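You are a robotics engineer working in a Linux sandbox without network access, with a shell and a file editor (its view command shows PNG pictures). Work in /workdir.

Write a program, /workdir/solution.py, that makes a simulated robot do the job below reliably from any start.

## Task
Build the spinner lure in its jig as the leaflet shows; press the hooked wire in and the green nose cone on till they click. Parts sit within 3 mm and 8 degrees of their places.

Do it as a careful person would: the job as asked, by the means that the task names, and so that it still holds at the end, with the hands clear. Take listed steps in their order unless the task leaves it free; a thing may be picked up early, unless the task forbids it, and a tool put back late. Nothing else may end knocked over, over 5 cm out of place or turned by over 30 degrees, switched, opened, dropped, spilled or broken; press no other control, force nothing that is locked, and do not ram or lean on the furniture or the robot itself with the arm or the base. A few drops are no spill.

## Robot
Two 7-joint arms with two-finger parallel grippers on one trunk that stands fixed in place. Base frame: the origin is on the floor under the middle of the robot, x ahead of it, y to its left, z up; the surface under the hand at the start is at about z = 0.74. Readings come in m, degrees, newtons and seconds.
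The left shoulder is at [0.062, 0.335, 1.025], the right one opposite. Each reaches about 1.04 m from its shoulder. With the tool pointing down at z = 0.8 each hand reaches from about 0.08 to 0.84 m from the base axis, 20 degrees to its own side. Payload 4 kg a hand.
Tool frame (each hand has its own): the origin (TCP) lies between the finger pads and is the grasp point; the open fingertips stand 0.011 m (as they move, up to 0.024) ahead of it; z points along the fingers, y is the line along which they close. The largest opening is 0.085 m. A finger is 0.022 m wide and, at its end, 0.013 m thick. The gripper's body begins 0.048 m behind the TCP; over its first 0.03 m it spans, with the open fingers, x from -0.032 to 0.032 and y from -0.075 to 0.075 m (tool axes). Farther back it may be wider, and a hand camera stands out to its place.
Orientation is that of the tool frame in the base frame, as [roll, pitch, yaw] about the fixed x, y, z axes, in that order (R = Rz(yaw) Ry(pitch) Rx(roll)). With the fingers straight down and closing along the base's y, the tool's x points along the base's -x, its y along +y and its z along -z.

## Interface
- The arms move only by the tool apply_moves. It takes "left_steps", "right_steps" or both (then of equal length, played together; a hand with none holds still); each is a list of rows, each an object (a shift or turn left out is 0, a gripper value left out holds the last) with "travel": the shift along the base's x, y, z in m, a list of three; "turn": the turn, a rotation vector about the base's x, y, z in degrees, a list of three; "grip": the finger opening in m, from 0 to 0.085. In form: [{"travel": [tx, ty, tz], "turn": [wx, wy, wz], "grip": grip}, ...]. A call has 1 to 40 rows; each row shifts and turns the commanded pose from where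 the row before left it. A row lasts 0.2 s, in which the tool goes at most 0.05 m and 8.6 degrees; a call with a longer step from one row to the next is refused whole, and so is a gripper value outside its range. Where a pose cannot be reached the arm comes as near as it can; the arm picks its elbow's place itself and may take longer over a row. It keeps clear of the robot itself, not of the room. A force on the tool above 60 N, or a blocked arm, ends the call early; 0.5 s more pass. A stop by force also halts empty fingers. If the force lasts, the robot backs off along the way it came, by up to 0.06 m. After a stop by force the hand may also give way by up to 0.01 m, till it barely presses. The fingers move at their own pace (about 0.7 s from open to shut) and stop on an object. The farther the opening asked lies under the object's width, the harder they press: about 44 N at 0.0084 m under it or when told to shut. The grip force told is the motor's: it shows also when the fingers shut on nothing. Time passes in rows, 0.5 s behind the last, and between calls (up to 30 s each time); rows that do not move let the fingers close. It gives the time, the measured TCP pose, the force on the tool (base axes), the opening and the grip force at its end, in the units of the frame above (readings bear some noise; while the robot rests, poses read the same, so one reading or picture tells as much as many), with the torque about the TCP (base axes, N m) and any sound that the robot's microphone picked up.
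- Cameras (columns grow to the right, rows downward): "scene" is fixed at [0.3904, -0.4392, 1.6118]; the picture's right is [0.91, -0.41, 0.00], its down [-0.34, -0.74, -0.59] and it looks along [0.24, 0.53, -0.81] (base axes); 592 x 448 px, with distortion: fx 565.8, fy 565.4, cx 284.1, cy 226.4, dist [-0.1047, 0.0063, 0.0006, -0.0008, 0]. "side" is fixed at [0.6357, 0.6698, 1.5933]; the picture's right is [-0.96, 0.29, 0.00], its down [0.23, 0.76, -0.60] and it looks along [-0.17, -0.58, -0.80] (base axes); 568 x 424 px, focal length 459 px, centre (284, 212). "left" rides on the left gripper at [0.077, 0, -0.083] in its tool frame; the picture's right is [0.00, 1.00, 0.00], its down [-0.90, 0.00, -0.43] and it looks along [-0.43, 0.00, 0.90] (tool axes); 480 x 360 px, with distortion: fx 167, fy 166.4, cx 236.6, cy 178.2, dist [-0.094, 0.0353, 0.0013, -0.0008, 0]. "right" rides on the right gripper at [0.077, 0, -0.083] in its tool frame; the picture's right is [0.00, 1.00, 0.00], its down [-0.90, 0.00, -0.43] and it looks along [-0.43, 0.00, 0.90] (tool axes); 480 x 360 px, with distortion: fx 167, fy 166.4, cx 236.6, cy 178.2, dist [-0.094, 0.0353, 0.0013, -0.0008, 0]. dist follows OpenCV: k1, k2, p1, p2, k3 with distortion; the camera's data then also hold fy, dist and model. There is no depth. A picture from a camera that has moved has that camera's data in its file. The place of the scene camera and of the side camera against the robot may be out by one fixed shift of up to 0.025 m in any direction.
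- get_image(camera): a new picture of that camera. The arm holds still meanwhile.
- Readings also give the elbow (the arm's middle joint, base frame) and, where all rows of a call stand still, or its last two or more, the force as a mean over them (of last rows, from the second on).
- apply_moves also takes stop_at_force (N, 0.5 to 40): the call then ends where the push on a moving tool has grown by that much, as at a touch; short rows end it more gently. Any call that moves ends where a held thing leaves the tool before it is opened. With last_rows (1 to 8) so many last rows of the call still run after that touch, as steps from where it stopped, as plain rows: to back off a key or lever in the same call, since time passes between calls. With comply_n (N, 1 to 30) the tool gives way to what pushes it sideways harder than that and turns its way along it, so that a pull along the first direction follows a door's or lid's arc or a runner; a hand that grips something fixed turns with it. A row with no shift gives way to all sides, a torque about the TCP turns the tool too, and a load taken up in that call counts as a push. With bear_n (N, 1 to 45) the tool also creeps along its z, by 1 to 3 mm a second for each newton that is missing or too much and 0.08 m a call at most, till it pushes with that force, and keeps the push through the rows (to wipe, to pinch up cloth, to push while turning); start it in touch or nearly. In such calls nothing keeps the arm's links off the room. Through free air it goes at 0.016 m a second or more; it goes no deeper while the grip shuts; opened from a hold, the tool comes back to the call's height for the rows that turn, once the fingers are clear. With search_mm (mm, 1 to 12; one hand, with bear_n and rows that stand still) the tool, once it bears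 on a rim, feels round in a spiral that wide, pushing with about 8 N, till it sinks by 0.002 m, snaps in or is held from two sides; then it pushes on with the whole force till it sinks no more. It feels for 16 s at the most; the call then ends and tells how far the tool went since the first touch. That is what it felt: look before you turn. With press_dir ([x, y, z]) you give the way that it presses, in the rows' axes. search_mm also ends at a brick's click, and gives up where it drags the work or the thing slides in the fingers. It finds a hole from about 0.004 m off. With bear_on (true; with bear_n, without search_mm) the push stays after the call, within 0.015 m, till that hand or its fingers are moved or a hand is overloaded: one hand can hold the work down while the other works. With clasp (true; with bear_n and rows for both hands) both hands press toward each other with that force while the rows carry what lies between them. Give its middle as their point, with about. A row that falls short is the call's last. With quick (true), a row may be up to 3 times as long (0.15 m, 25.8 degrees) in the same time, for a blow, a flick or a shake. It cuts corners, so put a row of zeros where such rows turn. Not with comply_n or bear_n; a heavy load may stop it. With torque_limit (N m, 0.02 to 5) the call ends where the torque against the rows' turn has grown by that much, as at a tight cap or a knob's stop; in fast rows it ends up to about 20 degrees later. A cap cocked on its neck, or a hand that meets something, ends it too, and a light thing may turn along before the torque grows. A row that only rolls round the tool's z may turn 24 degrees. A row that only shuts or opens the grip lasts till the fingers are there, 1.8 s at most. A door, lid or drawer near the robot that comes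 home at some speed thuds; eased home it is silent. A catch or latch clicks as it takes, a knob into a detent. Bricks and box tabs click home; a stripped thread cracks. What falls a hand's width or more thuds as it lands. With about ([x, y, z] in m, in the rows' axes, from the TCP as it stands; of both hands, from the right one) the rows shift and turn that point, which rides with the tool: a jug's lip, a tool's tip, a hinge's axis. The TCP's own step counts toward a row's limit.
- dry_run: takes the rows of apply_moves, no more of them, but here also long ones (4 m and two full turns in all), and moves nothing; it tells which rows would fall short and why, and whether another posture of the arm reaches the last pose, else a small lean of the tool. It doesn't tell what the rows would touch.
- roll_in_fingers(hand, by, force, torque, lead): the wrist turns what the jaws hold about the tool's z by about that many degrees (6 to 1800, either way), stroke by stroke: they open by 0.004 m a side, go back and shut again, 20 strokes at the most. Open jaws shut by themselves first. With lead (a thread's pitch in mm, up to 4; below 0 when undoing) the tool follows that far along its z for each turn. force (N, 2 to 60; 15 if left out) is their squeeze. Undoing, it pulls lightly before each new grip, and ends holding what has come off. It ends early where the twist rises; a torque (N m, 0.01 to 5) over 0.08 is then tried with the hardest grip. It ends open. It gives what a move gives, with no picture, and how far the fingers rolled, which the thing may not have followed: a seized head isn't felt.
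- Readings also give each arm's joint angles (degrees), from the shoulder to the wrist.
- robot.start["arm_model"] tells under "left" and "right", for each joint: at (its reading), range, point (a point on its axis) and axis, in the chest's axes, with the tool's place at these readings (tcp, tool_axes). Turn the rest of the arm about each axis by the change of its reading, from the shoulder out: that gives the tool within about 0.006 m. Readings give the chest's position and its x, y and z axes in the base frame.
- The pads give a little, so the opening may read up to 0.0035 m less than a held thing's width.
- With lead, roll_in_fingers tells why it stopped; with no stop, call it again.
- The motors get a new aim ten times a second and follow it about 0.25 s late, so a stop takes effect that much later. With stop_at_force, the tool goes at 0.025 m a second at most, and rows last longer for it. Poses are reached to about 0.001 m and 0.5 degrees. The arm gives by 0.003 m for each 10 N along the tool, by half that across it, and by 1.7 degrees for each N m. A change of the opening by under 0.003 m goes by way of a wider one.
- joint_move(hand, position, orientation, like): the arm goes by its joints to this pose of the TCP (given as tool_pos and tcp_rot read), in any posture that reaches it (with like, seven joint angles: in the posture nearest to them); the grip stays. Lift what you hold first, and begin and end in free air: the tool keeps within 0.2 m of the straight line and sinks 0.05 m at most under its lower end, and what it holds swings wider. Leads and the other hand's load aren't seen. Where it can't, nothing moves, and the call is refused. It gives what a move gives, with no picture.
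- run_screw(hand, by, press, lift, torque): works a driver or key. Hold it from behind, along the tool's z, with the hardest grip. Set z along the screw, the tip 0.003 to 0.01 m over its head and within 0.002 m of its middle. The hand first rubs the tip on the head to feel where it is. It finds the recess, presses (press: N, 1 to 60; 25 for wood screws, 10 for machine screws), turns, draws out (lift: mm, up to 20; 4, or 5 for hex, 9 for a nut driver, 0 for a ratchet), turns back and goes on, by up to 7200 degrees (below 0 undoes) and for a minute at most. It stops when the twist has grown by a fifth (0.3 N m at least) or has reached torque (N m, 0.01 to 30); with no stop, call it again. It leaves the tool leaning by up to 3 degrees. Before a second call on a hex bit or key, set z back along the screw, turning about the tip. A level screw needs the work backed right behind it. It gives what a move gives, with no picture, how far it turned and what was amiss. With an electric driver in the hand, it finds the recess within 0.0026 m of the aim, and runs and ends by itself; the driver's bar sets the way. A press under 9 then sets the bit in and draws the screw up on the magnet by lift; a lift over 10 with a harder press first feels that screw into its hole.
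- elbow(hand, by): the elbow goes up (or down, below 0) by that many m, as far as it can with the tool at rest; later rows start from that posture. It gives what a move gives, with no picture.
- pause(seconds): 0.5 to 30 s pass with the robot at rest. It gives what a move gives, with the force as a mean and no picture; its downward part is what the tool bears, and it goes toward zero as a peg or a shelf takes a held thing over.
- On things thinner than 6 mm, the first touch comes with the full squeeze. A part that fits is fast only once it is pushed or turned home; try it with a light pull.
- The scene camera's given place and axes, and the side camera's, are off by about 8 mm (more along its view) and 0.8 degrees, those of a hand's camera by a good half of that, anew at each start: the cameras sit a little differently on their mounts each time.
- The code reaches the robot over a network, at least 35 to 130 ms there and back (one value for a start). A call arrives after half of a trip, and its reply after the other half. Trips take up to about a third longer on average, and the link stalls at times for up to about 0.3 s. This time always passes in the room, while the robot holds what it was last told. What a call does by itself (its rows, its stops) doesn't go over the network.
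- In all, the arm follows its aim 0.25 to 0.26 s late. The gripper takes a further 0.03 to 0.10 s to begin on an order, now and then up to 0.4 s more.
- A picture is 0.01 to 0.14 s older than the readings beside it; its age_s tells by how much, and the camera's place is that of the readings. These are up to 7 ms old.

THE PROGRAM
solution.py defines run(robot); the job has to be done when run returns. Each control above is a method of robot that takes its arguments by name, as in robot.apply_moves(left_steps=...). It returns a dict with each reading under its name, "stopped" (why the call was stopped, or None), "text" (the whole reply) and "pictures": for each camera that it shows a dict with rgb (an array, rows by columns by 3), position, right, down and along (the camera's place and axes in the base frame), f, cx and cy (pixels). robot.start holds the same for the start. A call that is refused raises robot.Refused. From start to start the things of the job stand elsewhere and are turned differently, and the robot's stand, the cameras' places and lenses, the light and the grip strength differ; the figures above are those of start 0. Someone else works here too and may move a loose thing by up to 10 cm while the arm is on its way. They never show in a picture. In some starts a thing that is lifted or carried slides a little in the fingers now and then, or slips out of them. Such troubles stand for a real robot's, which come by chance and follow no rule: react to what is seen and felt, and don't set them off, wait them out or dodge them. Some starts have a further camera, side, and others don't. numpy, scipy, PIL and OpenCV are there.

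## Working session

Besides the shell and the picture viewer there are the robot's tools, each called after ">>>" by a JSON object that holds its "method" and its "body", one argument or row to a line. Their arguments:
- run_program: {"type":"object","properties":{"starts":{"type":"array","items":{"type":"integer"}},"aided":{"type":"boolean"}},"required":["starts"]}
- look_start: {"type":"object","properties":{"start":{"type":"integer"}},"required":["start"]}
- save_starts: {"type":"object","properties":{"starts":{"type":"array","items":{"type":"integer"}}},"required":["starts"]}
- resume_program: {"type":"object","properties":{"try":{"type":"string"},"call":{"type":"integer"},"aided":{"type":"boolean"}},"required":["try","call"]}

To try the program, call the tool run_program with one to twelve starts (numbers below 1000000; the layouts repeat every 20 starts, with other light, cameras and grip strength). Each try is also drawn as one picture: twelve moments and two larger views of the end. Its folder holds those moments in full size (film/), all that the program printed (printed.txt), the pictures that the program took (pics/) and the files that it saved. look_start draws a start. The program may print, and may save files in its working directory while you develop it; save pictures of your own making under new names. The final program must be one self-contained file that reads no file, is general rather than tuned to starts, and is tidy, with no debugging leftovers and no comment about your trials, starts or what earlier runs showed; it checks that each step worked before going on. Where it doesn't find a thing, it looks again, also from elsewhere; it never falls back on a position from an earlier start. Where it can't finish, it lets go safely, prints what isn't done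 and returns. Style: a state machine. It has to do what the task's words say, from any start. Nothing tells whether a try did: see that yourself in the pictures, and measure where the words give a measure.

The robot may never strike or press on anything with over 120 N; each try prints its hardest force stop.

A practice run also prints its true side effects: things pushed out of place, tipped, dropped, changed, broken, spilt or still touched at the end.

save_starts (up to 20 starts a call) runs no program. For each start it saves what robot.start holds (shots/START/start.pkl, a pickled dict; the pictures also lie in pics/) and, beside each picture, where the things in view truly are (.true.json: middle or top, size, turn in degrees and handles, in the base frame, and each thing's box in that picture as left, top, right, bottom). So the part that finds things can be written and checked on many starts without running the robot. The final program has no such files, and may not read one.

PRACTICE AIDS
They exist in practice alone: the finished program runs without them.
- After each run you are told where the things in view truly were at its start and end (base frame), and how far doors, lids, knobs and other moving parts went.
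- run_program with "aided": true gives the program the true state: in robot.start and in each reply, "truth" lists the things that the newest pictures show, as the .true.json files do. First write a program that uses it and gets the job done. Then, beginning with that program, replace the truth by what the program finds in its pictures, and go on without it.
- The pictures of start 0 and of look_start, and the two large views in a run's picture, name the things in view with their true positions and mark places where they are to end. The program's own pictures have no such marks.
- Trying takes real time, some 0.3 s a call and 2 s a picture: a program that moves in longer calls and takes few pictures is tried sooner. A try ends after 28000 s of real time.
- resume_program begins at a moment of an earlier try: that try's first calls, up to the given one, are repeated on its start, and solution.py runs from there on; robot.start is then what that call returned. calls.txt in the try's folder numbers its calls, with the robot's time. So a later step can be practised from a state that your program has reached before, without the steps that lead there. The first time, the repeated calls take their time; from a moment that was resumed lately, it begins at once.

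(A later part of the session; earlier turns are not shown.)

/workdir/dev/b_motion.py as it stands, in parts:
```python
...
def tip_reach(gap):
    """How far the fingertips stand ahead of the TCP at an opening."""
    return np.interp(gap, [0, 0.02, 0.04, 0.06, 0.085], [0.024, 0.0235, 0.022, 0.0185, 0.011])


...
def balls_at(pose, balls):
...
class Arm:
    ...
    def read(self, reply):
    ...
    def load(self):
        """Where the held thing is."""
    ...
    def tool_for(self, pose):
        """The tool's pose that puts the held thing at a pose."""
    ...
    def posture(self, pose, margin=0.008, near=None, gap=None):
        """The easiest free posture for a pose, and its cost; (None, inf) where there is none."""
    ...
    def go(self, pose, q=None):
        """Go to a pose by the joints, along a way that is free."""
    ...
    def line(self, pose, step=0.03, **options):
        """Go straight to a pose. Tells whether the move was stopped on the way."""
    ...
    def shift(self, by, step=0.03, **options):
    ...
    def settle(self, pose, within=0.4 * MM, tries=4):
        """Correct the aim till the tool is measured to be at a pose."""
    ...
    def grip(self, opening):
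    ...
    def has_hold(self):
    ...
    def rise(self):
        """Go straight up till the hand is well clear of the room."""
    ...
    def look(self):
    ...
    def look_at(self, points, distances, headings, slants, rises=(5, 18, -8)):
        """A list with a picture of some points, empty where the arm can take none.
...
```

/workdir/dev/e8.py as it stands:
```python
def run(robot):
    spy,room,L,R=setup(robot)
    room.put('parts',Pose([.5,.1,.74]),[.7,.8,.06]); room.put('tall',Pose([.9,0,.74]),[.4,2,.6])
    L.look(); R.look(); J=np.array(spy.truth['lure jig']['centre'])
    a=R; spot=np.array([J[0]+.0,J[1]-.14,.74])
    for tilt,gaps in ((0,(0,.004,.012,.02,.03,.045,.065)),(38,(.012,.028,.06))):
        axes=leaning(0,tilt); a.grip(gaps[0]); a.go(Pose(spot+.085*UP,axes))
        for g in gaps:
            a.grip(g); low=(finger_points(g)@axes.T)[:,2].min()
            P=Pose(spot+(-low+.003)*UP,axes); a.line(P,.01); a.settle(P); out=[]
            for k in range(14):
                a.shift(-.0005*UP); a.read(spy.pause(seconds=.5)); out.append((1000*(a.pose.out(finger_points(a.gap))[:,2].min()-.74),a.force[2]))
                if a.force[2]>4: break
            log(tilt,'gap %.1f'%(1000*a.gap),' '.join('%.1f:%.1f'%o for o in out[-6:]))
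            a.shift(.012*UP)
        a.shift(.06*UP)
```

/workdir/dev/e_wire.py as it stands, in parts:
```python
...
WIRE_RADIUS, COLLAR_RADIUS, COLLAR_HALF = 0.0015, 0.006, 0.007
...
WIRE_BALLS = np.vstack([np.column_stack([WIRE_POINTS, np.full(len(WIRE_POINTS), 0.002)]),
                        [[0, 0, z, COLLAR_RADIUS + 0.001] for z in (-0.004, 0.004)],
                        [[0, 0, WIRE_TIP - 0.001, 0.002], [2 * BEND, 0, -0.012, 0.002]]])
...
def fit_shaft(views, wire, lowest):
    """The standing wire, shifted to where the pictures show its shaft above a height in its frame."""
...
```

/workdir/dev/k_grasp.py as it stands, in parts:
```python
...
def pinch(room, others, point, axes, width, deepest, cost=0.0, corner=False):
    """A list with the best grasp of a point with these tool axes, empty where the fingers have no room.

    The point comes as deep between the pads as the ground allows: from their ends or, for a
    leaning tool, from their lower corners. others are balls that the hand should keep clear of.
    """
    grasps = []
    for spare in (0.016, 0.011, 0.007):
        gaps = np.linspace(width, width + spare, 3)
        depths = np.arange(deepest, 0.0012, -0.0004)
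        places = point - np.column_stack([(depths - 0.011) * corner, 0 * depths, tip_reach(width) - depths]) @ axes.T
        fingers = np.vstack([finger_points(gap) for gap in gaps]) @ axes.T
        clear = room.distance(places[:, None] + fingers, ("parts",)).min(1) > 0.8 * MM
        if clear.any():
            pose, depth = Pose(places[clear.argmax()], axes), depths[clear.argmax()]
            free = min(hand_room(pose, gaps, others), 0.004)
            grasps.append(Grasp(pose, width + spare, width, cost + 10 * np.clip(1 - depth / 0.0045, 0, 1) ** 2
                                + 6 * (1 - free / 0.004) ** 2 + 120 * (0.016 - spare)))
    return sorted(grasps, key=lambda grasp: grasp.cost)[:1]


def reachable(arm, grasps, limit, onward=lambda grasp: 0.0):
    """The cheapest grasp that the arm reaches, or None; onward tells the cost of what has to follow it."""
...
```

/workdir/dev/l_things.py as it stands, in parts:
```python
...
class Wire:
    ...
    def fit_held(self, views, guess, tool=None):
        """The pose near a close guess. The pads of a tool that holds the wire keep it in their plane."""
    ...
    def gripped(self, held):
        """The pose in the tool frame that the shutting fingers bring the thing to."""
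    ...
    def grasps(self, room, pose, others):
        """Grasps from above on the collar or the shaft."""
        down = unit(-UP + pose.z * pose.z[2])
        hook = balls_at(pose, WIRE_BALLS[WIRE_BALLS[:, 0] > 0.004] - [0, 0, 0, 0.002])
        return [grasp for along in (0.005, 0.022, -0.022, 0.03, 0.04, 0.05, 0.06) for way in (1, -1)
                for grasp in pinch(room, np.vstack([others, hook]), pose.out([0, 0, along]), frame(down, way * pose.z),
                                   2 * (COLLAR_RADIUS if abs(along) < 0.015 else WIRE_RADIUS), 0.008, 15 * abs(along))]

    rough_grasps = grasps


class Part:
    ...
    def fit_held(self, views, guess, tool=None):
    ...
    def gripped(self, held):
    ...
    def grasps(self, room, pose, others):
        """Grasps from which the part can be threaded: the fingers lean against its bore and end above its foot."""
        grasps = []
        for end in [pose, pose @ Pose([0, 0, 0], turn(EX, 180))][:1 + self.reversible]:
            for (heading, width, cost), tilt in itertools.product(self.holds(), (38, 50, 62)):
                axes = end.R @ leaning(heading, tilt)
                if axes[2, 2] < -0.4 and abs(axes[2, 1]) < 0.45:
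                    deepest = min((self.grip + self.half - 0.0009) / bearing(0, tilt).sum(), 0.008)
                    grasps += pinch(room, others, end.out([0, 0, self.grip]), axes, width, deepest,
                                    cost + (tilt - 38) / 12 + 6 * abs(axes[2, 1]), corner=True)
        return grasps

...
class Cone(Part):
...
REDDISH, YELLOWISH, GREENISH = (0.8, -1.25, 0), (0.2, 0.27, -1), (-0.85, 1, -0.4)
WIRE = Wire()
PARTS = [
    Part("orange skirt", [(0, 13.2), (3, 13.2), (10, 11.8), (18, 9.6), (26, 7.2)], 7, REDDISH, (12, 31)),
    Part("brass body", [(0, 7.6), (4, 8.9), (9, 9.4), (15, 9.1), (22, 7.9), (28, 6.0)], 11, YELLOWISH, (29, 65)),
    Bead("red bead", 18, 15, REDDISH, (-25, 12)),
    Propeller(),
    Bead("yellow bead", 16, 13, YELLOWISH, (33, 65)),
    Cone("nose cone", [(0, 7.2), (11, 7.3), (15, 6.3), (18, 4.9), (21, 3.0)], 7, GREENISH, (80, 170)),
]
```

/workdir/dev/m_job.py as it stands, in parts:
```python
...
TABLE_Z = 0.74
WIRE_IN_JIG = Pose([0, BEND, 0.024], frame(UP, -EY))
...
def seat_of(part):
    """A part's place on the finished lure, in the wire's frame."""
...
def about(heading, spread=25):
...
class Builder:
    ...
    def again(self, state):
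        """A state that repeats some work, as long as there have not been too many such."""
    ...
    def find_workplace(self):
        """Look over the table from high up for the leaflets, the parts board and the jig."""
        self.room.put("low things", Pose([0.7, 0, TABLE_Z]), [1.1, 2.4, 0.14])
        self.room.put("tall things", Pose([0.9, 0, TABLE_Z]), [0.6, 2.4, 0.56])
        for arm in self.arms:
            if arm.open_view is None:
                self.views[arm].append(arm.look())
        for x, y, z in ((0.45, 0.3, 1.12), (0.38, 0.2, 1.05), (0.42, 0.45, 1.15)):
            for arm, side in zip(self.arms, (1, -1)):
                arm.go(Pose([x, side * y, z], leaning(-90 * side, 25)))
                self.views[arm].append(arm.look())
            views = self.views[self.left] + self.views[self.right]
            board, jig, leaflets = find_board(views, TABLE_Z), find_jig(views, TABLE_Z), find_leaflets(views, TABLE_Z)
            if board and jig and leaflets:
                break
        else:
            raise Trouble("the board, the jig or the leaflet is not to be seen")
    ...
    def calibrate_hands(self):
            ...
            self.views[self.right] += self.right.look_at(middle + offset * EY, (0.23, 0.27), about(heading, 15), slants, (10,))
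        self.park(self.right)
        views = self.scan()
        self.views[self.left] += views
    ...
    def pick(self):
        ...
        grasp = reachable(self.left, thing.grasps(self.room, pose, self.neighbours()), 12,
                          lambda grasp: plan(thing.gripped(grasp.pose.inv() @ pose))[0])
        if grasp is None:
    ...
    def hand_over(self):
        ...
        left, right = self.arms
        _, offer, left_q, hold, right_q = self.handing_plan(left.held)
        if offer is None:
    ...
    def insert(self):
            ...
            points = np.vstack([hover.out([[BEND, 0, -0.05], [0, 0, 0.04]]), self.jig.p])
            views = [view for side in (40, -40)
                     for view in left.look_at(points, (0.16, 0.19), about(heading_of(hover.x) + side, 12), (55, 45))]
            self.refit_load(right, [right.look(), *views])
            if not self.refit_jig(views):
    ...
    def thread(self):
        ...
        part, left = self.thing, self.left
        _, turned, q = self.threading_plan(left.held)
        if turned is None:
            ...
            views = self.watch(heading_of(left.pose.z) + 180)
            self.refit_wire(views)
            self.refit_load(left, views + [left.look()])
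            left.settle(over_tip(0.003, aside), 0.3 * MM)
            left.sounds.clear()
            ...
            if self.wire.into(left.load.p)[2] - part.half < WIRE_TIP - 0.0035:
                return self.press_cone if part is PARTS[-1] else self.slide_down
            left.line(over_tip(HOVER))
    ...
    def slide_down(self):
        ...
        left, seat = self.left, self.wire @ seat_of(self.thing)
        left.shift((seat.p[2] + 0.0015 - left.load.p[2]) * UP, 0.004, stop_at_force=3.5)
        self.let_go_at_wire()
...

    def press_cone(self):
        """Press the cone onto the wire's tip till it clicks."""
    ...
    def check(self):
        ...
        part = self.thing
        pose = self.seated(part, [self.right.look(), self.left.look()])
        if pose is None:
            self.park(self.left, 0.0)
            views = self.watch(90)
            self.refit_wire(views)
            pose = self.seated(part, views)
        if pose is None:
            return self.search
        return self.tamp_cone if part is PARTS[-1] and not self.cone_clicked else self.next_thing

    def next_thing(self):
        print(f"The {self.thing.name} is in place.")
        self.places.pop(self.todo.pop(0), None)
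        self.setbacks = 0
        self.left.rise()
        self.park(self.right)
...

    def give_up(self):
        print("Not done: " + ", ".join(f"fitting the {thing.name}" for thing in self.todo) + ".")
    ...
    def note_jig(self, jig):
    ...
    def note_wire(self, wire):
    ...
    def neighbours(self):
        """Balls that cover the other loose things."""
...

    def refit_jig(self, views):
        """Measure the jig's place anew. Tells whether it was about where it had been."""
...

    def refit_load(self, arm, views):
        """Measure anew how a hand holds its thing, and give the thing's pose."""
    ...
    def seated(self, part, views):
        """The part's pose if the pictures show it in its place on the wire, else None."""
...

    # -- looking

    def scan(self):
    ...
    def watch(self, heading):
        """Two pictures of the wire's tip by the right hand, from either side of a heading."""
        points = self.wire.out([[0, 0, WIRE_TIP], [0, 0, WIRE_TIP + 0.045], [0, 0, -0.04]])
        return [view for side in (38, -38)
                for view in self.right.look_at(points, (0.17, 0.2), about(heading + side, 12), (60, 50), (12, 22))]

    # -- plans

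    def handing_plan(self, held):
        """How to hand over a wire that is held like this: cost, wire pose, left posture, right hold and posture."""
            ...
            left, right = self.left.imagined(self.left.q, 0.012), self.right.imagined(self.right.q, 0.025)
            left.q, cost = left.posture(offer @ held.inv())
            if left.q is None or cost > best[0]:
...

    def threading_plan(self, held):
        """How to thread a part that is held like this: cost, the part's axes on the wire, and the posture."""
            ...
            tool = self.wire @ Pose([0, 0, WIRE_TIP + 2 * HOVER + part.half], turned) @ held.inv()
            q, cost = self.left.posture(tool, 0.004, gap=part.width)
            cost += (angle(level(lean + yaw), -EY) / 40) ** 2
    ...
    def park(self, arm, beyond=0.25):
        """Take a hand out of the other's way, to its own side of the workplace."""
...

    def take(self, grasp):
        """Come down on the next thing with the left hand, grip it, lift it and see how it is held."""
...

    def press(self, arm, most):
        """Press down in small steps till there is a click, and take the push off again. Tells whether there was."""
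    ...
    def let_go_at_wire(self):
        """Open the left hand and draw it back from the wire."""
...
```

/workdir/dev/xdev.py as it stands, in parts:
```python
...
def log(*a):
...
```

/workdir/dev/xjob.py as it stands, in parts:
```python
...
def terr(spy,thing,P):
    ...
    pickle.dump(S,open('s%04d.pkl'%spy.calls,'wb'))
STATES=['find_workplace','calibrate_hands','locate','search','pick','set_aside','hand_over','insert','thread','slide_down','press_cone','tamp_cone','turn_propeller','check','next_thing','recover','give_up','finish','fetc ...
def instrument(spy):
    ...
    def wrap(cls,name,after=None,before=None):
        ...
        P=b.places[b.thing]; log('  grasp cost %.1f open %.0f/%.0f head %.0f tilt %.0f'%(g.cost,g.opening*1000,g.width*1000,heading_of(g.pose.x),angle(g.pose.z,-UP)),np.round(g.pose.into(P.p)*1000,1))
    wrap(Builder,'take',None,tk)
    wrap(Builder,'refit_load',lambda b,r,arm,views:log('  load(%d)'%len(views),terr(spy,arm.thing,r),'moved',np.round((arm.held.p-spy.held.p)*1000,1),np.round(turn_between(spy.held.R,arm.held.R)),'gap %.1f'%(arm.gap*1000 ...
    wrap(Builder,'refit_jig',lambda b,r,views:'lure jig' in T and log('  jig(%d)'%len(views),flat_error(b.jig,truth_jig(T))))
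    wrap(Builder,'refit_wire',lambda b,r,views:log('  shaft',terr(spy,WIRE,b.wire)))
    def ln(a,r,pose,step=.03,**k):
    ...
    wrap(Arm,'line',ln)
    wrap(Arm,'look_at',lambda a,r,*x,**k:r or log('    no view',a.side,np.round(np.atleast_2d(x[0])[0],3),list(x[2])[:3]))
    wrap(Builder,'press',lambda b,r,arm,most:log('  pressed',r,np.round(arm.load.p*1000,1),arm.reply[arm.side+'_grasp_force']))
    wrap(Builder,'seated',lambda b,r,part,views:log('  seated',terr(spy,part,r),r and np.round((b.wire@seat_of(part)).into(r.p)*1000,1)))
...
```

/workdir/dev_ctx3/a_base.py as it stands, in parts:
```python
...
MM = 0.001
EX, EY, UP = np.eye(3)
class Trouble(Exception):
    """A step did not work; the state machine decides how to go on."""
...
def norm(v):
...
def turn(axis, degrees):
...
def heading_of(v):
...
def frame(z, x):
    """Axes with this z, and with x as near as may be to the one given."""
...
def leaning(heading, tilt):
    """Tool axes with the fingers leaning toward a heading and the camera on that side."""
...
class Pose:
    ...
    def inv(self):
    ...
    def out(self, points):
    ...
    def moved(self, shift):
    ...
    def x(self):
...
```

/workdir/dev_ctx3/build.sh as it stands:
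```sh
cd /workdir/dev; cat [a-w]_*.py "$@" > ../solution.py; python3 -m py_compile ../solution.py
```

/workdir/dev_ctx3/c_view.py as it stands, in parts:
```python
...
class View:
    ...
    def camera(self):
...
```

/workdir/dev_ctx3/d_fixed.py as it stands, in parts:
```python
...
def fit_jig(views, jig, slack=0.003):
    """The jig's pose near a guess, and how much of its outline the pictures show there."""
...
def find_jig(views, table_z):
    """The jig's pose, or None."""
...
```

>>> {"method": "run_program", "body": {
  "starts": [24,21],
  "aided": true
}}

```text
start 24: the program crashed; ended at 170 s after 172 calls; force stops 0; side effects: none; picture: runs/015_start24/film.png
truly, at the start (base frame, m): lure skirt middle [0.568, 0.236, 0.753], turned -2.0 degrees; brass lure body middle [0.364, 0.116, 0.763], turned -128.0 degrees; red bead middle [0.426, 0.162, 0.756], turned 111.0 degrees; lure propeller middle [0.27, 0.312, 0.747], turned 83.0 degrees; yellow bead middle [0.492, 0.082, 0.755], turned -22.0 degrees; hooked wire middle [0.52, 0.322, 0.751], turned -116.0 degrees; nose cone middle [0.62, 0.093, 0.754], turned 43.0 degrees; lure parts board middle [0.42, 0.195, 0.761], turned -90.0 degrees; lure jig middle [0.41, -0.165, 0.766], turned -90.0 degrees
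truly, at the end (base frame, m): lure skirt middle [0.568, 0.236, 0.753], turned -2.0 degrees; brass lure body middle [0.364, 0.116, 0.763], turned -128.0 degrees; red bead middle [0.426, 0.162, 0.756], turned 111.0 degrees; lure propeller middle [0.27, 0.312, 0.747], turned 83.0 degrees; yellow bead middle [0.492, 0.082, 0.755], turned -22.0 degrees; hooked wire middle [0.52, 0.322, 0.751], turned -116.0 degrees; nose cone middle [0.62, 0.093, 0.754], turned 43.0 degrees; lure jig middle [0.41, -0.165, 0.766], turned -90.0 degrees; blue beaded hook middle [0.412, -0.476, 0.756], turned -96.0 degrees; yellow beaded hook middle [0.327, -0.458, 0.756], turned -82.0 degrees; red beaded hook middle [0.509, -0.462, 0.756], turned -76.0 degrees; yellow rig braid middle [0.34, -0.563, 0.75]; rig parts board middle [0.42, -0.575, 0.747], turned -90.0 degrees; blue rig braid middle [0.42, -0.578, 0.75]; red rig braid middle [0.508, -0.569, 0.75]; lure parts board middle [0.42, 0.195, 0.761], turned -90.0 degrees
Traceback (most recent call last):
  File "solution.py", line 2252, in run
    axes=leaning(0,tilt); a.grip(gaps[0]); a.go(Pose(spot+.085*UP,axes))
                                           ~~~~^^^^^^^^^^^^^^^^^^^^^^^^^
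  File "solution.py", line 414, in go
    raise NoWay(f"the {self.side} arm does not reach {np.round(pose.p, 3)}")
<run_path>.NoWay: the right arm does not reach [ 0.41  -0.305  0.825]

start 21: the program crashed; ended at 163 s after 171 calls; force stops 0; side effects: none; picture: runs/015_start21/film.png
truly, at the start (base frame, m): lure skirt middle [0.314, 0.326, 0.762], turned -31.0 degrees; brass lure body middle [0.374, 0.26, 0.763], turned 177.0 degrees; red bead middle [0.5, 0.006, 0.747], turned 163.0 degrees; lure propeller middle [0.362, 0.011, 0.747], turned -167.0 degrees; yellow bead middle [0.49, 0.275, 0.746], turned 77.0 degrees; hooked wire middle [0.592, 0.219, 0.743], turned -100.0 degrees; nose cone middle [0.3, 0.251, 0.763], turned 173.0 degrees; lure jig middle [0.36, -0.165, 0.766], turned -90.0 degrees; lure leaflet middle [0.709, -0.085, 0.873], turned -93.0 degrees; lure parts board middle [0.332, 0.212, 0.761], turned -83.0 degrees
truly, at the end (base frame, m): lure skirt middle [0.314, 0.326, 0.762], turned -31.0 degrees; brass lure body middle [0.374, 0.26, 0.763], turned 177.0 degrees; red bead middle [0.5, 0.006, 0.747], turned 163.0 degrees; lure propeller middle [0.362, 0.011, 0.747], turned -167.0 degrees; yellow bead middle [0.49, 0.275, 0.746], turned 77.0 degrees; hooked wire middle [0.592, 0.219, 0.743], turned -100.0 degrees; nose cone middle [0.3, 0.251, 0.763], turned 173.0 degrees; lure jig middle [0.36, -0.165, 0.766], turned -90.0 degrees; blue beaded hook middle [0.362, -0.476, 0.756], turned -96.0 degrees; yellow beaded hook middle [0.277, -0.458, 0.756], turned -82.0 degrees; red beaded hook middle [0.459, -0.462, 0.756], turned -76.0 degrees; yellow rig braid middle [0.29, -0.563, 0.75]; rig parts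 board middle [0.37, -0.575, 0.747], turned -90.0 degrees; blue rig braid middle [0.37, -0.578, 0.75]; red rig braid middle [0.458, -0.569, 0.75]; yellow lead weight middle [0.296, -0.647, 0.757], turned -104.0 degrees
Traceback (most recent call last):
  File "solution.py", line 2252, in run
    axes=leaning(0,tilt); a.grip(gaps[0]); a.go(Pose(spot+.085*UP,axes))
                                           ~~~~^^^^^^^^^^^^^^^^^^^^^^^^^
  File "solution.py", line 414, in go
    raise NoWay(f"the {self.side} arm does not reach {np.round(pose.p, 3)}")
<run_path>.NoWay: the right arm does not reach [ 0.36  -0.305  0.825]
```

```bash
cat /workdir/runs/015_start2*/log.txt
```

```text
0 gap 0.0 0.4:0.2 -0.2:0.8 -0.2:1.0 -0.2:2.7 -0.2:3.1 -0.1:5.4
0 gap 4.0 0.5:0.3 0.5:0.7 0.5:-0.1 0.2:2.7 0.2:2.4 0.2:6.0
0 gap 11.9 1.8:0.3 1.0:0.2 1.0:0.7 0.7:2.2 0.6:3.2 0.6:5.5
0 gap 20.2 1.4:0.0 1.4:0.0 0.6:0.9 0.6:0.9 0.6:2.8 0.6:5.5
0 gap 29.8 1.0:0.0 1.0:0.7 0.8:0.2 0.7:2.3 0.7:4.0 0.7:5.6
0 gap 45.1 1.4:0.1 0.5:0.3 0.4:3.0 0.4:3.6 0.4:3.2 0.5:6.2
0 gap 65.1 0.9:0.1 0.9:-0.5 0.5:1.7 0.5:3.0 0.5:2.4 0.4:5.7
0 gap 0.0 1.6:0.1 0.7:0.1 -0.0:0.7 -0.0:1.1 -0.1:2.1 -0.0:5.1
0 gap 4.1 0.4:0.2 0.4:-0.3 0.4:0.7 0.3:2.8 0.3:2.4 0.3:4.9
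0 gap 12.0 2.1:0.1 1.2:1.9 1.2:0.8 0.6:1.4 0.5:3.5 0.5:5.9
0 gap 19.8 1.4:-0.5 1.5:0.4 0.6:0.7 0.6:0.2 0.6:2.2 0.6:5.3
0 gap 29.9 1.3:0.9 0.8:2.0 0.8:2.9 0.8:1.8 0.4:2.6 0.4:4.7
0 gap 44.7 1.0:0.5 0.9:-0.5 0.7:0.0 0.4:2.8 0.4:2.1 0.4:6.0
0 gap 65.4 1.6:0.7 0.7:0.3 0.7:0.2 0.6:2.3 0.7:3.4 0.6:5.4
```

```bash
cd /workdir/dev; python3 - <<'EOF'
s=open('a_base.py').read()
s=s.replace("[0, 0.02, 0.04, 0.06, 0.085], [0.024, 0.0235, 0.022, 0.0185, 0.011]","[0, 0.015, 0.03, 0.045, 0.065, 0.085], [0.024, 0.0243, 0.0233, 0.0216, 0.0176, 0.0115]")
open('a_base.py','w').write(s)
s=open('e8.py').read()
s=s.replace("((0,(0,.004,.012,.02,.03,.045,.065)),(38,(.012,.028,.06)))","((8,(.018,)),(-8,(.018,)),(38,(.012,.028,.06)),(55,(.02,)))").replace("leaning(0,tilt)","leaning(90,tilt)").replace("spot+.085*UP","spot+.11*UP")
open('e8.py','w').write(s)
EOF
sh build.sh xdev.py e8.py
```

```text
(no output)
```

>>> {"method": "run_program", "body": {
  "starts": [24],
  "aided": true
}}

```text
start 24: the program ran to its end; ended at 164 s after 160 calls; force stops 0; side effects: none; picture: runs/016_start24/film.png
truly, at the start (base frame, m): lure skirt middle [0.568, 0.236, 0.753], turned -2.0 degrees; brass lure body middle [0.364, 0.116, 0.763], turned -128.0 degrees; red bead middle [0.426, 0.162, 0.756], turned 111.0 degrees; lure propeller middle [0.27, 0.312, 0.747], turned 83.0 degrees; yellow bead middle [0.492, 0.082, 0.755], turned -22.0 degrees; hooked wire middle [0.52, 0.322, 0.751], turned -116.0 degrees; nose cone middle [0.62, 0.093, 0.754], turned 43.0 degrees; lure parts board middle [0.42, 0.195, 0.761], turned -90.0 degrees; lure jig middle [0.41, -0.165, 0.766], turned -90.0 degrees
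truly, at the end (base frame, m): lure skirt middle [0.568, 0.236, 0.753], turned -2.0 degrees; brass lure body middle [0.364, 0.116, 0.763], turned -128.0 degrees; red bead middle [0.426, 0.162, 0.756], turned 111.0 degrees; lure propeller middle [0.27, 0.312, 0.747], turned 83.0 degrees; yellow bead middle [0.492, 0.082, 0.755], turned -22.0 degrees; hooked wire middle [0.52, 0.322, 0.751], turned -116.0 degrees; nose cone middle [0.62, 0.093, 0.754], turned 43.0 degrees; lure jig middle [0.41, -0.165, 0.766], turned -90.0 degrees; red beaded hook middle [0.509, -0.462, 0.756], turned -76.0 degrees; rig parts board middle [0.42, -0.575, 0.747], turned -90.0 degrees; lure parts board middle [0.42, 0.195, 0.761], turned -90.0 degrees
```

```bash
cat /workdir/runs/016_start2*/log.txt
```

```text
8 gap 17.8 2.1:0.3 2.1:0.6 1.1:0.2 0.7:2.5 0.7:2.6 0.6:5.3
-8 gap 18.1 1.0:-0.7 0.6:1.4 0.6:1.8 0.5:3.2 0.5:2.9 0.5:5.7
38 gap 12.1 1.8:0.6 0.5:1.5 0.5:0.8 0.5:0.1 0.5:2.5 0.4:5.9
38 gap 28.0 1.2:0.1 1.2:0.2 0.6:1.8 0.6:2.0 0.7:3.4 0.7:5.5
38 gap 60.1 1.0:-0.2 1.0:0.6 0.5:-0.4 0.4:2.5 0.4:2.4 0.4:5.5
55 gap 20.1 1.2:0.8 0.2:0.8 0.2:1.3 0.2:2.9 0.2:3.0 0.2:4.9
```

```bash
cd /workdir/dev; python3 - <<'EOF'
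s=open('k_grasp.py').read()
s=s.replace('.min(1) > 0.8 * MM','.min(1) > 1.5 * MM').replace("np.arange(deepest, 0.0012, -0.0004)","np.arange(deepest, 0.0008, -0.0002)").replace("depth / 0.0045","depth / 0.004")
open('k_grasp.py','w').write(s)
s=open('l_things.py').read()
s=s.replace("self.half - 0.0009)","self.half - 0.0012)")
old=s[s.index('        """Grasps from above on the collar or the shaft."""'):s.index("    rough_grasps = grasps")]
new='''        """Grasps from above on the collar or the shaft."""
        hook = balls_at(pose, WIRE_BALLS[WIRE_BALLS[:, 0] > 0.004] - [0, 0, 0, 0.002])
        return [grasp for along in (0.005, 0, 0.022, -0.022, 0.03, 0.04, 0.05, 0.06) for way in (1, -1)
                for grasp in pinch(room, np.vstack([others, hook]), pose.out([0, 0, along]), frame(-UP, way * pose.z),
                                   2 * (COLLAR_RADIUS if abs(along) < 0.015 else WIRE_RADIUS), 0.008, 25 * abs(along))]

'''
s=s.replace(old,new)
open('l_things.py','w').write(s)

s=open('m_job.py').read()
def rep(a,b,cnt=1):
    global s
    assert s.count(a)>=1,a
    s=s.replace(a,b)
def between(a,b,new):
    global s
    s=s.replace(s[s.index(a):s.index(b)],new)
rep("lambda grasp: plan(thing.gripped(grasp.pose.inv() @ pose))[0])","lambda grasp: plan(thing.gripped(grasp.pose.inv() @ pose), grasp.q)[0])")
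rep("self.handing_plan(left.held)","self.handing_plan(left.held, left.q)")
rep("self.threading_plan(left.held)","self.threading_plan(left.held, left.q)")
rep("def handing_plan(self, held):","def handing_plan(self, held, near):")
rep("left.posture(offer @ held.inv())","left.posture(offer @ held.inv(), near=near)")
rep("def threading_plan(self, held):","def threading_plan(self, held, near):")
rep("self.left.posture(tool, 0.004, gap=part.width)","self.left.posture(tool, 0.004, near, part.width)")
rep('''            views = [view for side in (40, -40)
                     for view in left.look_at(points, (0.16, 0.19), about(heading_of(hover.x) + side, 12), (55, 45))]
''','''            views = [view for side in (1, -1) for view in left.look_at(
                points, (0.16, 0.19), heading_of(hover.x) + side * np.array([40, 52, 28, 64]), (55, 45, 35))]
''')
rep('''            self.refit_wire(views)
            self.refit_load(left, views + [left.look()])
''','''            if not self.refit_wire(views):
                self.park(self.right)
                return self.again(self.thread)
            self.refit_load(left, views + [left.look()])
''')
between("        left.shift((seat.p[2] + 0.0015","    def press_cone",'''        for most in (4, 5, 6, 8):
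            if left.has_hold() and left.load.p[2] > seat.p[2] + 0.005:
                left.shift((seat.p[2] + 0.0015 - left.load.p[2]) * UP, 0.004, stop_at_force=most)
        self.let_go_at_wire()
        return self.check

    def straighten(self):
        """Grip the propeller where it sits on the wire, and turn it into line with the slot."""
        left = self.left
        left.rise()
        del self.room.boxes["lure"]
        grasp = reachable(left, self.thing.grasps(self.room, self.places[self.thing], self.neighbours()), 12)
        self.note_wire(self.wire)
        if grasp is None:
            raise Trouble(f"the fingers have no way to the {self.thing.name}")
        self.grip(grasp)
        left.settle(left.tool_for(Pose(left.load.p + 0.001 * UP, turn(UP, -self.skew(left.load)) @ left.load.R)))
        self.let_go_at_wire()
        return self.check

''')
between("        pose = self.seated(part, [self.right","    def next_thing",'''        pose = self.seated(part, [self.right.look(), self.left.look()])
        if pose is None:
            self.park(self.left, 0.0)
            views = self.watch(90)
            self.refit_wire(views)
            pose = self.seated(part, views)
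        if pose is None:
            self.park(self.right)
            return self.locate
        self.places[part] = pose
        if part is CONE:
            return self.next_thing if self.cone_clicked else self.tamp_cone
        return self.again(self.straighten) if part.keyed and abs(self.skew(pose)) > 4.5 else self.next_thing

''')
rep("self.press_cone if part is PARTS[-1] else","self.press_cone if part is CONE else")
between("        self.park(self.right)\n        if not self.todo:","    def give_up",'''        for arm in self.arms:
            self.park(arm)
        if not self.todo:
            return self.finish
        last = self.places.get(self.thing)
        return self.check if self.wire and last and norm((last.p - self.wire.p)[:2]) < 0.03 else self.locate

''')
between("    def refit_jig(","    def refit_load",'''    def seen_jig(self, views):
        """The jig's pose in new pictures, or None."""
        jig, seen = fit_jig(views, self.jig, 0.005)
        return jig if seen > 0.8 else find_jig(views, TABLE_Z)

    def refit_jig(self, views):
        """Measure the jig's place anew. Tells whether it was about where it had been."""
        before, jig = self.jig, self.seen_jig(views)
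        if jig is None:
            raise Trouble("the jig is not to be seen")
        self.note_jig(jig)
        return norm(jig.p - before.p) < 0.012

    def refit_wire(self, views):
        """Measure the standing wire's place anew. Tells whether it was about where it had been."""
        before, jig = self.wire, self.seen_jig(views)
        wire, seen = fit_shaft(views, jig @ WIRE_IN_JIG if jig else before, seat_of(self.thing).p[2] - self.thing.half + 0.002)
        if jig is None and seen < 0.5:
            raise Trouble("the wire in the jig is not to be seen")
        self.note_wire(wire)
        return norm(wire.p - before.p) < 0.012

''')
rep('''    # -- looking
''','''    def skew(self, pose):
        """By how many degrees a part on the wire is turned out of line with the slot."""
        return (heading_of(pose.x) - heading_of(self.wire.x) + 90) % 180 - 90

    # -- looking
''')
between("        return [view for side in (38, -38)","    # -- plans",'''        views = []
        for turns in ([38, 26, 50, 14, 0], [-76, -64, -52, -40, 64, 52, 40]):
            views += self.right.look_at(points, (0.17, 0.2), heading + np.array(turns), (60, 50), (12, 22))
            heading = heading_of(views[0].camera.z) if views else heading + 38
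        if not views:
            raise Trouble("the right hand has no view of the wire")
        return views

''')
between("    def take(self, grasp):","    def press(self",'''    def grip(self, grasp):
        """Come down on the next thing with the left hand, and shut the fingers on it."""
        thing, arm, pose = self.thing, self.left, self.places[self.thing]
        arm.grip(grasp.opening)
        arm.go(grasp.above, grasp.q)
        seen = thing.fit_held([arm.look()], pose)
        if seen is None or norm(seen.p - pose.p) > 0.004:
            raise Trouble(f"the {thing.name} no longer lies where it was seen")
        if not arm.line(grasp.pose.moved(0.008 * UP), 0.005, stop_at_force=4):
            arm.settle(grasp.pose.moved(0.008 * UP))
            if arm.shift(-0.008 * UP, 0.002, stop_at_force=3.5) or arm.force[2] > 1.8:
                arm.shift(0.0007 * UP)
        if norm(arm.pose.p - grasp.pose.p) > 0.003:
            raise Trouble(f"the fingers met something over the {thing.name}")
        arm.take(thing, arm.pose @ thing.gripped(arm.pose.inv() @ pose), grasp.width)

    def take(self, grasp):
        """Grip the next thing, lift it and see how it is held."""
        self.grip(grasp)
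        self.left.shift(0.05 * UP)
        self.refit_load(self.left, [self.left.look()])

''')
open('m_job.py','w').write(s)
s=open('l_things.py').read()
s=s.replace('''    Cone("nose cone", [(0, 7.2), (11, 7.3), (15, 6.3), (18, 4.9), (21, 3.0)], 7, GREENISH, (80, 170)),
''','''    CONE,
''').replace("WIRE = Wire()\n",'''WIRE = Wire()
CONE = Cone("nose cone", [(0, 7.2), (11, 7.3), (15, 6.3), (18, 4.9), (21, 3.0)], 7, GREENISH, (80, 170))
''')
open('l_things.py','w').write(s)
s=open('xjob.py').read()
s=s.replace("'turn_propeller'","'straighten'").replace("wrap(Builder,'take',None,tk)","wrap(Builder,'grip',None,tk)")
s=s.replace("""log('  shaft',terr(spy,WIRE,b.wire)))""","""log('  shaft',len(views),terr(spy,WIRE,b.wire)))""")
s=s.replace("list(x[2])[:3])","np.round(list(x[2])[:3]))")
s=s.replace("    wrap(Builder,'press',","    wrap(Arm,'take',lambda a,r,*x:log('  gap %.1f'%(a.gap*1000),a.force))\n    wrap(Builder,'press',")
open('xjob.py','w').write(s)
EOF
sh build.sh xdev.py xjob.py
```

```text
(no output)
```

>>> {"method": "run_program", "body": {
  "starts": [20,21,22,23,24,26],
  "aided": true
}}

```text
start 20: the program ran to its end; ended at 1589 s after 942 calls; force stops 0; side effects: none; picture: runs/017_start20/film.png
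truly, at the start (base frame, m): lure skirt middle [0.514, 0.304, 0.762], turned -109.0 degrees; brass lure body middle [0.547, 0.376, 0.763], turned 143.0 degrees; red bead middle [0.463, 0.431, 0.747], turned 52.0 degrees; lure propeller middle [0.577, 0.426, 0.747], turned -157.0 degrees; yellow bead middle [0.542, 0.058, 0.746], turned -83.0 degrees; hooked wire middle [0.404, 0.323, 0.75], turned 66.0 degrees; nose cone middle [0.669, 0.253, 0.754], turned -156.0 degrees; lure parts board middle [0.52, 0.245, 0.761], turned -90.0 degrees; lure jig middle [0.51, -0.115, 0.766], turned -90.0 degrees
truly, at the end (base frame, m): lure skirt middle [0.51, -0.102, 0.837], turned -112.0 degrees; brass lure body middle [0.511, -0.102, 0.864], turned -101.0 degrees; red bead middle [0.51, -0.102, 0.885], turned 49.0 degrees; lure propeller middle [0.51, -0.102, 0.9], turned 93.0 degrees; yellow bead middle [0.51, -0.101, 0.913], turned -117.0 degrees; hooked wire middle [0.51, -0.113, 0.843], turned -90.0 degrees; nose cone middle [0.474, 0.14, 0.756], turned 133.0 degrees; lure parts board middle [0.519, 0.245, 0.761], turned -90.0 degrees; yellow beaded hook middle [0.427, -0.408, 0.756], turned -82.0 degrees; lure jig middle [0.51, -0.115, 0.766], turned -90.0 degrees; blue beaded hook middle [0.512, -0.425, 0.756], turned -96.0 degrees; yellow rig braid middle [0.441, -0.513, 0.75]; rig parts board middle [0.52, -0.525, 0.747], turned -90.0 degrees; red beaded hook middle [0.609, -0.412, 0.756], turned -76.0 degrees; yellow lead weight middle [0.446, -0.597, 0.757], turned -104.0 degrees; red rig braid middle [0.608, -0.519, 0.75]
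The hooked wire is in place.
The orange skirt is in place.
The brass body is in place.
The red bead is in place.
Setback: the right hand has no view of the wire.
The propeller is in place.
Setback: the yellow bead does not go onto the wire.
The yellow bead is in place.
Setback: the left arm was stopped: stopped (left hand): the held thing left the tool; the commanded pose is now the measured one.
Not done: fitting the nose cone.

start 21: the program ran to its end; ended at 916 s after 520 calls; force stops 0; side effects: none; picture: runs/017_start21/film.png
truly, at the start (base frame, m): lure skirt middle [0.314, 0.326, 0.762], turned -31.0 degrees; brass lure body middle [0.374, 0.26, 0.763], turned 177.0 degrees; red bead middle [0.5, 0.006, 0.747], turned 163.0 degrees; lure propeller middle [0.362, 0.011, 0.747], turned -167.0 degrees; yellow bead middle [0.49, 0.275, 0.746], turned 77.0 degrees; hooked wire middle [0.592, 0.219, 0.743], turned -100.0 degrees; nose cone middle [0.3, 0.251, 0.763], turned 173.0 degrees; lure jig middle [0.36, -0.165, 0.766], turned -90.0 degrees; lure leaflet middle [0.709, -0.085, 0.873], turned -93.0 degrees; lure parts board middle [0.332, 0.212, 0.761], turned -83.0 degrees
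truly, at the end (base frame, m): lure skirt middle [0.361, -0.152, 0.837], turned 45.0 degrees; brass lure body middle [0.36, -0.151, 0.864], turned -167.0 degrees; red bead middle [0.361, -0.152, 0.885], turned 177.0 degrees; lure propeller middle [0.36, -0.152, 0.9], turned -88.0 degrees; yellow bead middle [0.36, -0.152, 0.913], turned 60.0 degrees; hooked wire middle [0.36, -0.163, 0.843], turned -91.0 degrees; nose cone middle [0.36, -0.152, 0.935], turned -88.0 degrees; blue beaded hook middle [0.362, -0.476, 0.756], turned -96.0 degrees; red beaded hook middle [0.459, -0.462, 0.756], turned -76.0 degrees; yellow beaded hook middle [0.277, -0.458, 0.756], turned -82.0 degrees; blue rig braid middle [0.37, -0.578, 0.75]; rig parts board middle [0.37, -0.575, 0.747], turned -90.0 degrees; red rig braid middle [0.458, -0.569, 0.75]; yellow rig braid middle [0.29, -0.563, 0.75]; yellow lead weight middle [0.296, -0.647, 0.757], turned -104.0 degrees; lure jig middle [0.36, -0.165, 0.766], turned -90.0 degrees
Setback: the right hand met something on its way to the wire.
Setback: the right hand met something on its way to the wire.
Setback: the right hand met something on its way to the wire.
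The hooked wire is in place.
The orange skirt is in place.
The brass body is in place.
The red bead is in place.
The propeller is in place.
The yellow bead is in place.
The nose cone is in place.
The lure is built.

start 22: the program ran to its end; ended at 861 s after 565 calls; force stops 0; side effects: none; picture: runs/017_start22/film.png
truly, at the start (base frame, m): lure skirt middle [0.405, 0.281, 0.753], turned -21.0 degrees; brass lure body middle [0.463, 0.193, 0.763], turned 112.0 degrees; red bead middle [0.523, 0.246, 0.747], turned -123.0 degrees; lure propeller middle [0.482, 0.122, 0.756], turned 89.0 degrees; yellow bead middle [0.586, -0.055, 0.746], turned 74.0 degrees; hooked wire middle [0.385, 0.015, 0.752], turned -145.0 degrees; nose cone middle [0.271, 0.119, 0.763], turned -86.0 degrees; lure jig middle [0.41, -0.265, 0.766], turned -90.0 degrees; lure parts board middle [0.374, 0.059, 0.761], turned -90.0 degrees; lure leaflet middle [0.715, -0.009, 0.873], turned -88.0 degrees
truly, at the end (base frame, m): lure skirt middle [0.41, -0.252, 0.837], turned 11.0 degrees; brass lure body middle [0.41, -0.252, 0.864], turned 170.0 degrees; red bead middle [0.41, -0.252, 0.885], turned -152.0 degrees; lure propeller middle [0.41, -0.252, 0.9], turned 93.0 degrees; yellow bead middle [0.41, -0.252, 0.913], turned -1.0 degrees; hooked wire middle [0.41, -0.263, 0.843], turned -90.0 degrees; nose cone middle [0.41, -0.252, 0.935], turned 90.0 degrees; blue beaded hook middle [0.413, -0.576, 0.756], turned -96.0 degrees; yellow beaded hook middle [0.327, -0.558, 0.756], turned -82.0 degrees; red beaded hook middle [0.509, -0.562, 0.756], turned -76.0 degrees; yellow rig braid middle [0.341, -0.663, 0.75]; blue rig braid middle [0.421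, -0.678, 0.75]; rig parts board middle [0.42, -0.675, 0.747], turned -90.0 degrees; red rig braid middle [0.508, -0.669, 0.75]; yellow lead weight middle [0.346, -0.747, 0.757], turned -104.0 degrees; lure jig middle [0.41, -0.265, 0.766], turned -90.0 degrees
The hooked wire is in place.
The orange skirt is in place.
The brass body is in place.
The red bead is in place.
The propeller is in place.
The yellow bead is in place.
The nose cone is in place.
The lure is built.

start 23: the program ran to its end; ended at 657 s after 434 calls; force stops 0; side effects: none; picture: runs/017_start23/film.png
truly, at the start (base frame, m): lure skirt middle [0.538, -0.019, 0.762], turned 43.0 degrees; brass lure body middle [0.378, 0.131, 0.754], turned -48.0 degrees; red bead middle [0.72, 0.135, 0.747], turned 40.0 degrees; lure propeller middle [0.432, 0.183, 0.756], turned -138.0 degrees; yellow bead middle [0.366, 0.083, 0.746], turned -94.0 degrees; hooked wire middle [0.601, -0.049, 0.749], turned 178.0 degrees; nose cone middle [0.36, 0.048, 0.754], turned -117.0 degrees; lure jig middle [0.51, -0.265, 0.766], turned -90.0 degrees; lure parts board middle [0.529, 0.093, 0.761], turned -88.0 degrees; lure leaflet middle [0.825, -0.134, 0.873], turned -89.0 degrees; yellow beaded hook middle [0.427, -0.558, 0.756], turned -82.0 degrees; blue beaded hook middle [0.513, -0.575, 0.756], turned -96.0 degrees; red beaded hook middle [0.609, -0.562, 0.756], turned -76.0 degrees
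truly, at the end (base frame, m): lure skirt middle [0.509, -0.252, 0.837], turned 60.0 degrees; brass lure body middle [0.51, -0.251, 0.864], turned -3.0 degrees; red bead middle [0.51, -0.252, 0.885], turned 13.0 degrees; lure propeller middle [0.51, -0.251, 0.9], turned -89.0 degrees; yellow bead middle [0.51, -0.252, 0.913], turned -47.0 degrees; hooked wire middle [0.51, -0.263, 0.843], turned -88.0 degrees; nose cone middle [0.51, -0.252, 0.935], turned -90.0 degrees; yellow beaded hook middle [0.427, -0.558, 0.756], turned -82.0 degrees; blue beaded hook middle [0.513, -0.575, 0.756], turned -96.0 degrees; yellow rig braid middle [0.441, -0.663, 0.75]; blue rig braid middle [0.521, -0.678, 0.75]; rig parts board middle [0.52, -0.675, 0.747], turned -90.0 degrees; red beaded hook middle [0.609, -0.562, 0.756], turned -76.0 degrees; yellow lead weight middle [0.446, -0.747, 0.757], turned -104.0 degrees; red rig braid middle [0.608, -0.669, 0.75]; lure jig middle [0.51, -0.265, 0.766], turned -90.0 degrees
Setback: the hooked wire is not to be seen in the left hand.
The hooked wire is in place.
The orange skirt is in place.
The brass body is in place.
The red bead is in place.
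The propeller is in place.
The yellow bead is in place.
The nose cone is in place.
The lure is built.

start 24: the program ran to its end; ended at 865 s after 526 calls; force stops 0; side effects: none; picture: runs/017_start24/film.png
truly, at the start (base frame, m): lure skirt middle [0.568, 0.236, 0.753], turned -2.0 degrees; brass lure body middle [0.364, 0.116, 0.763], turned -128.0 degrees; red bead middle [0.426, 0.162, 0.756], turned 111.0 degrees; lure propeller middle [0.27, 0.312, 0.747], turned 83.0 degrees; yellow bead middle [0.492, 0.082, 0.755], turned -22.0 degrees; hooked wire middle [0.52, 0.322, 0.751], turned -116.0 degrees; nose cone middle [0.62, 0.093, 0.754], turned 43.0 degrees; lure parts board middle [0.42, 0.195, 0.761], turned -90.0 degrees; lure jig middle [0.41, -0.165, 0.766], turned -90.0 degrees
truly, at the end (base frame, m): lure skirt middle [0.41, -0.151, 0.837], turned -3.0 degrees; brass lure body middle [0.41, -0.152, 0.864], turned -79.0 degrees; red bead middle [0.41, -0.152, 0.885], turned 124.0 degrees; lure propeller middle [0.41, -0.152, 0.9], turned 93.0 degrees; yellow bead middle [0.41, -0.152, 0.913], turned -3.0 degrees; hooked wire middle [0.41, -0.163, 0.843], turned -90.0 degrees; nose cone middle [0.41, -0.152, 0.935], turned -89.0 degrees; blue beaded hook middle [0.412, -0.476, 0.756], turned -96.0 degrees; yellow beaded hook middle [0.327, -0.458, 0.756], turned -82.0 degrees; red beaded hook middle [0.509, -0.462, 0.756], turned -76.0 degrees; yellow rig braid middle [0.34, -0.563, 0.75]; blue rig braid middle [0.42, -0.578, 0.75]; rig parts board middle [0.42, -0.575, 0.747], turned -90.0 degrees; yellow lead weight middle [0.346, -0.647, 0.757], turned -104.0 degrees; lure jig middle [0.41, -0.165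, 0.766], turned -90.0 degrees; blue lead weight middle [0.42, -0.672, 0.757], turned -80.0 degrees
Setback: the left hand has no proper hold of the hooked wire.
Setback: the hooked wire is not to be seen in the left hand.
The hooked wire is in place.
The orange skirt is in place.
The brass body is in place.
The red bead is in place.
The propeller is in place.
The yellow bead is in place.
The nose cone is in place.
The lure is built.

start 26: the program ran to its end; ended at 834 s after 558 calls; force stops 0; side effects: none; picture: runs/017_start26/film.png
truly, at the start (base frame, m): lure skirt middle [0.541, 0.057, 0.762], turned 58.0 degrees; brass lure body middle [0.399, -0.001, 0.754], turned -40.0 degrees; red bead middle [0.661, 0.22, 0.747], turned -72.0 degrees; lure propeller middle [0.568, 0.349, 0.747], turned 0.0 degrees; yellow bead middle [0.377, 0.292, 0.746], turned -53.0 degrees; hooked wire middle [0.396, 0.185, 0.749], turned 92.0 degrees; nose cone middle [0.525, 0.183, 0.763], turned 84.0 degrees; lure parts board middle [0.52, 0.145, 0.761], turned -90.0 degrees; lure jig middle [0.51, -0.215, 0.766], turned -90.0 degrees; lure leaflet middle [0.831, -0.148, 0.873], turned -109.0 degrees
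truly, at the end (base frame, m): lure skirt middle [0.51, -0.202, 0.837], turned 66.0 degrees; brass lure body middle [0.509, -0.202, 0.864], turned 36.0 degrees; red bead middle [0.51, -0.202, 0.885], turned -104.0 degrees; lure propeller middle [0.51, -0.202, 0.9], turned -88.0 degrees; yellow bead middle [0.509, -0.202, 0.913], turned -9.0 degrees; hooked wire middle [0.51, -0.213, 0.843], turned -88.0 degrees; nose cone middle [0.51, -0.202, 0.935], turned 91.0 degrees; yellow beaded hook middle [0.427, -0.508, 0.756], turned -82.0 degrees; blue beaded hook middle [0.512, -0.525, 0.756], turned -96.0 degrees; yellow rig braid middle [0.441, -0.613, 0.75]; rig parts board middle [0.52, -0.625, 0.747], turned -90.0 degrees; red beaded hook middle [0.609, -0.512, 0.756], turned -76.0 degrees; yellow lead weight middle [0.446, -0.697, 0.757], turned -104.0 degrees; red rig braid middle [0.608, -0.619, 0.75]; lure jig middle [0.51, -0.215, 0.766], turned -90.0 degrees; lure parts board middle [0.52, 0.145, 0.761], turned -90.0 degrees
The hooked wire is in place.
The orange skirt is in place.
The brass body is in place.
Setback: the red bead no longer lies where it was seen.
The red bead is in place.
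The propeller is in place.
The yellow bead is in place.
The nose cone is in place.
The lure is built.
```

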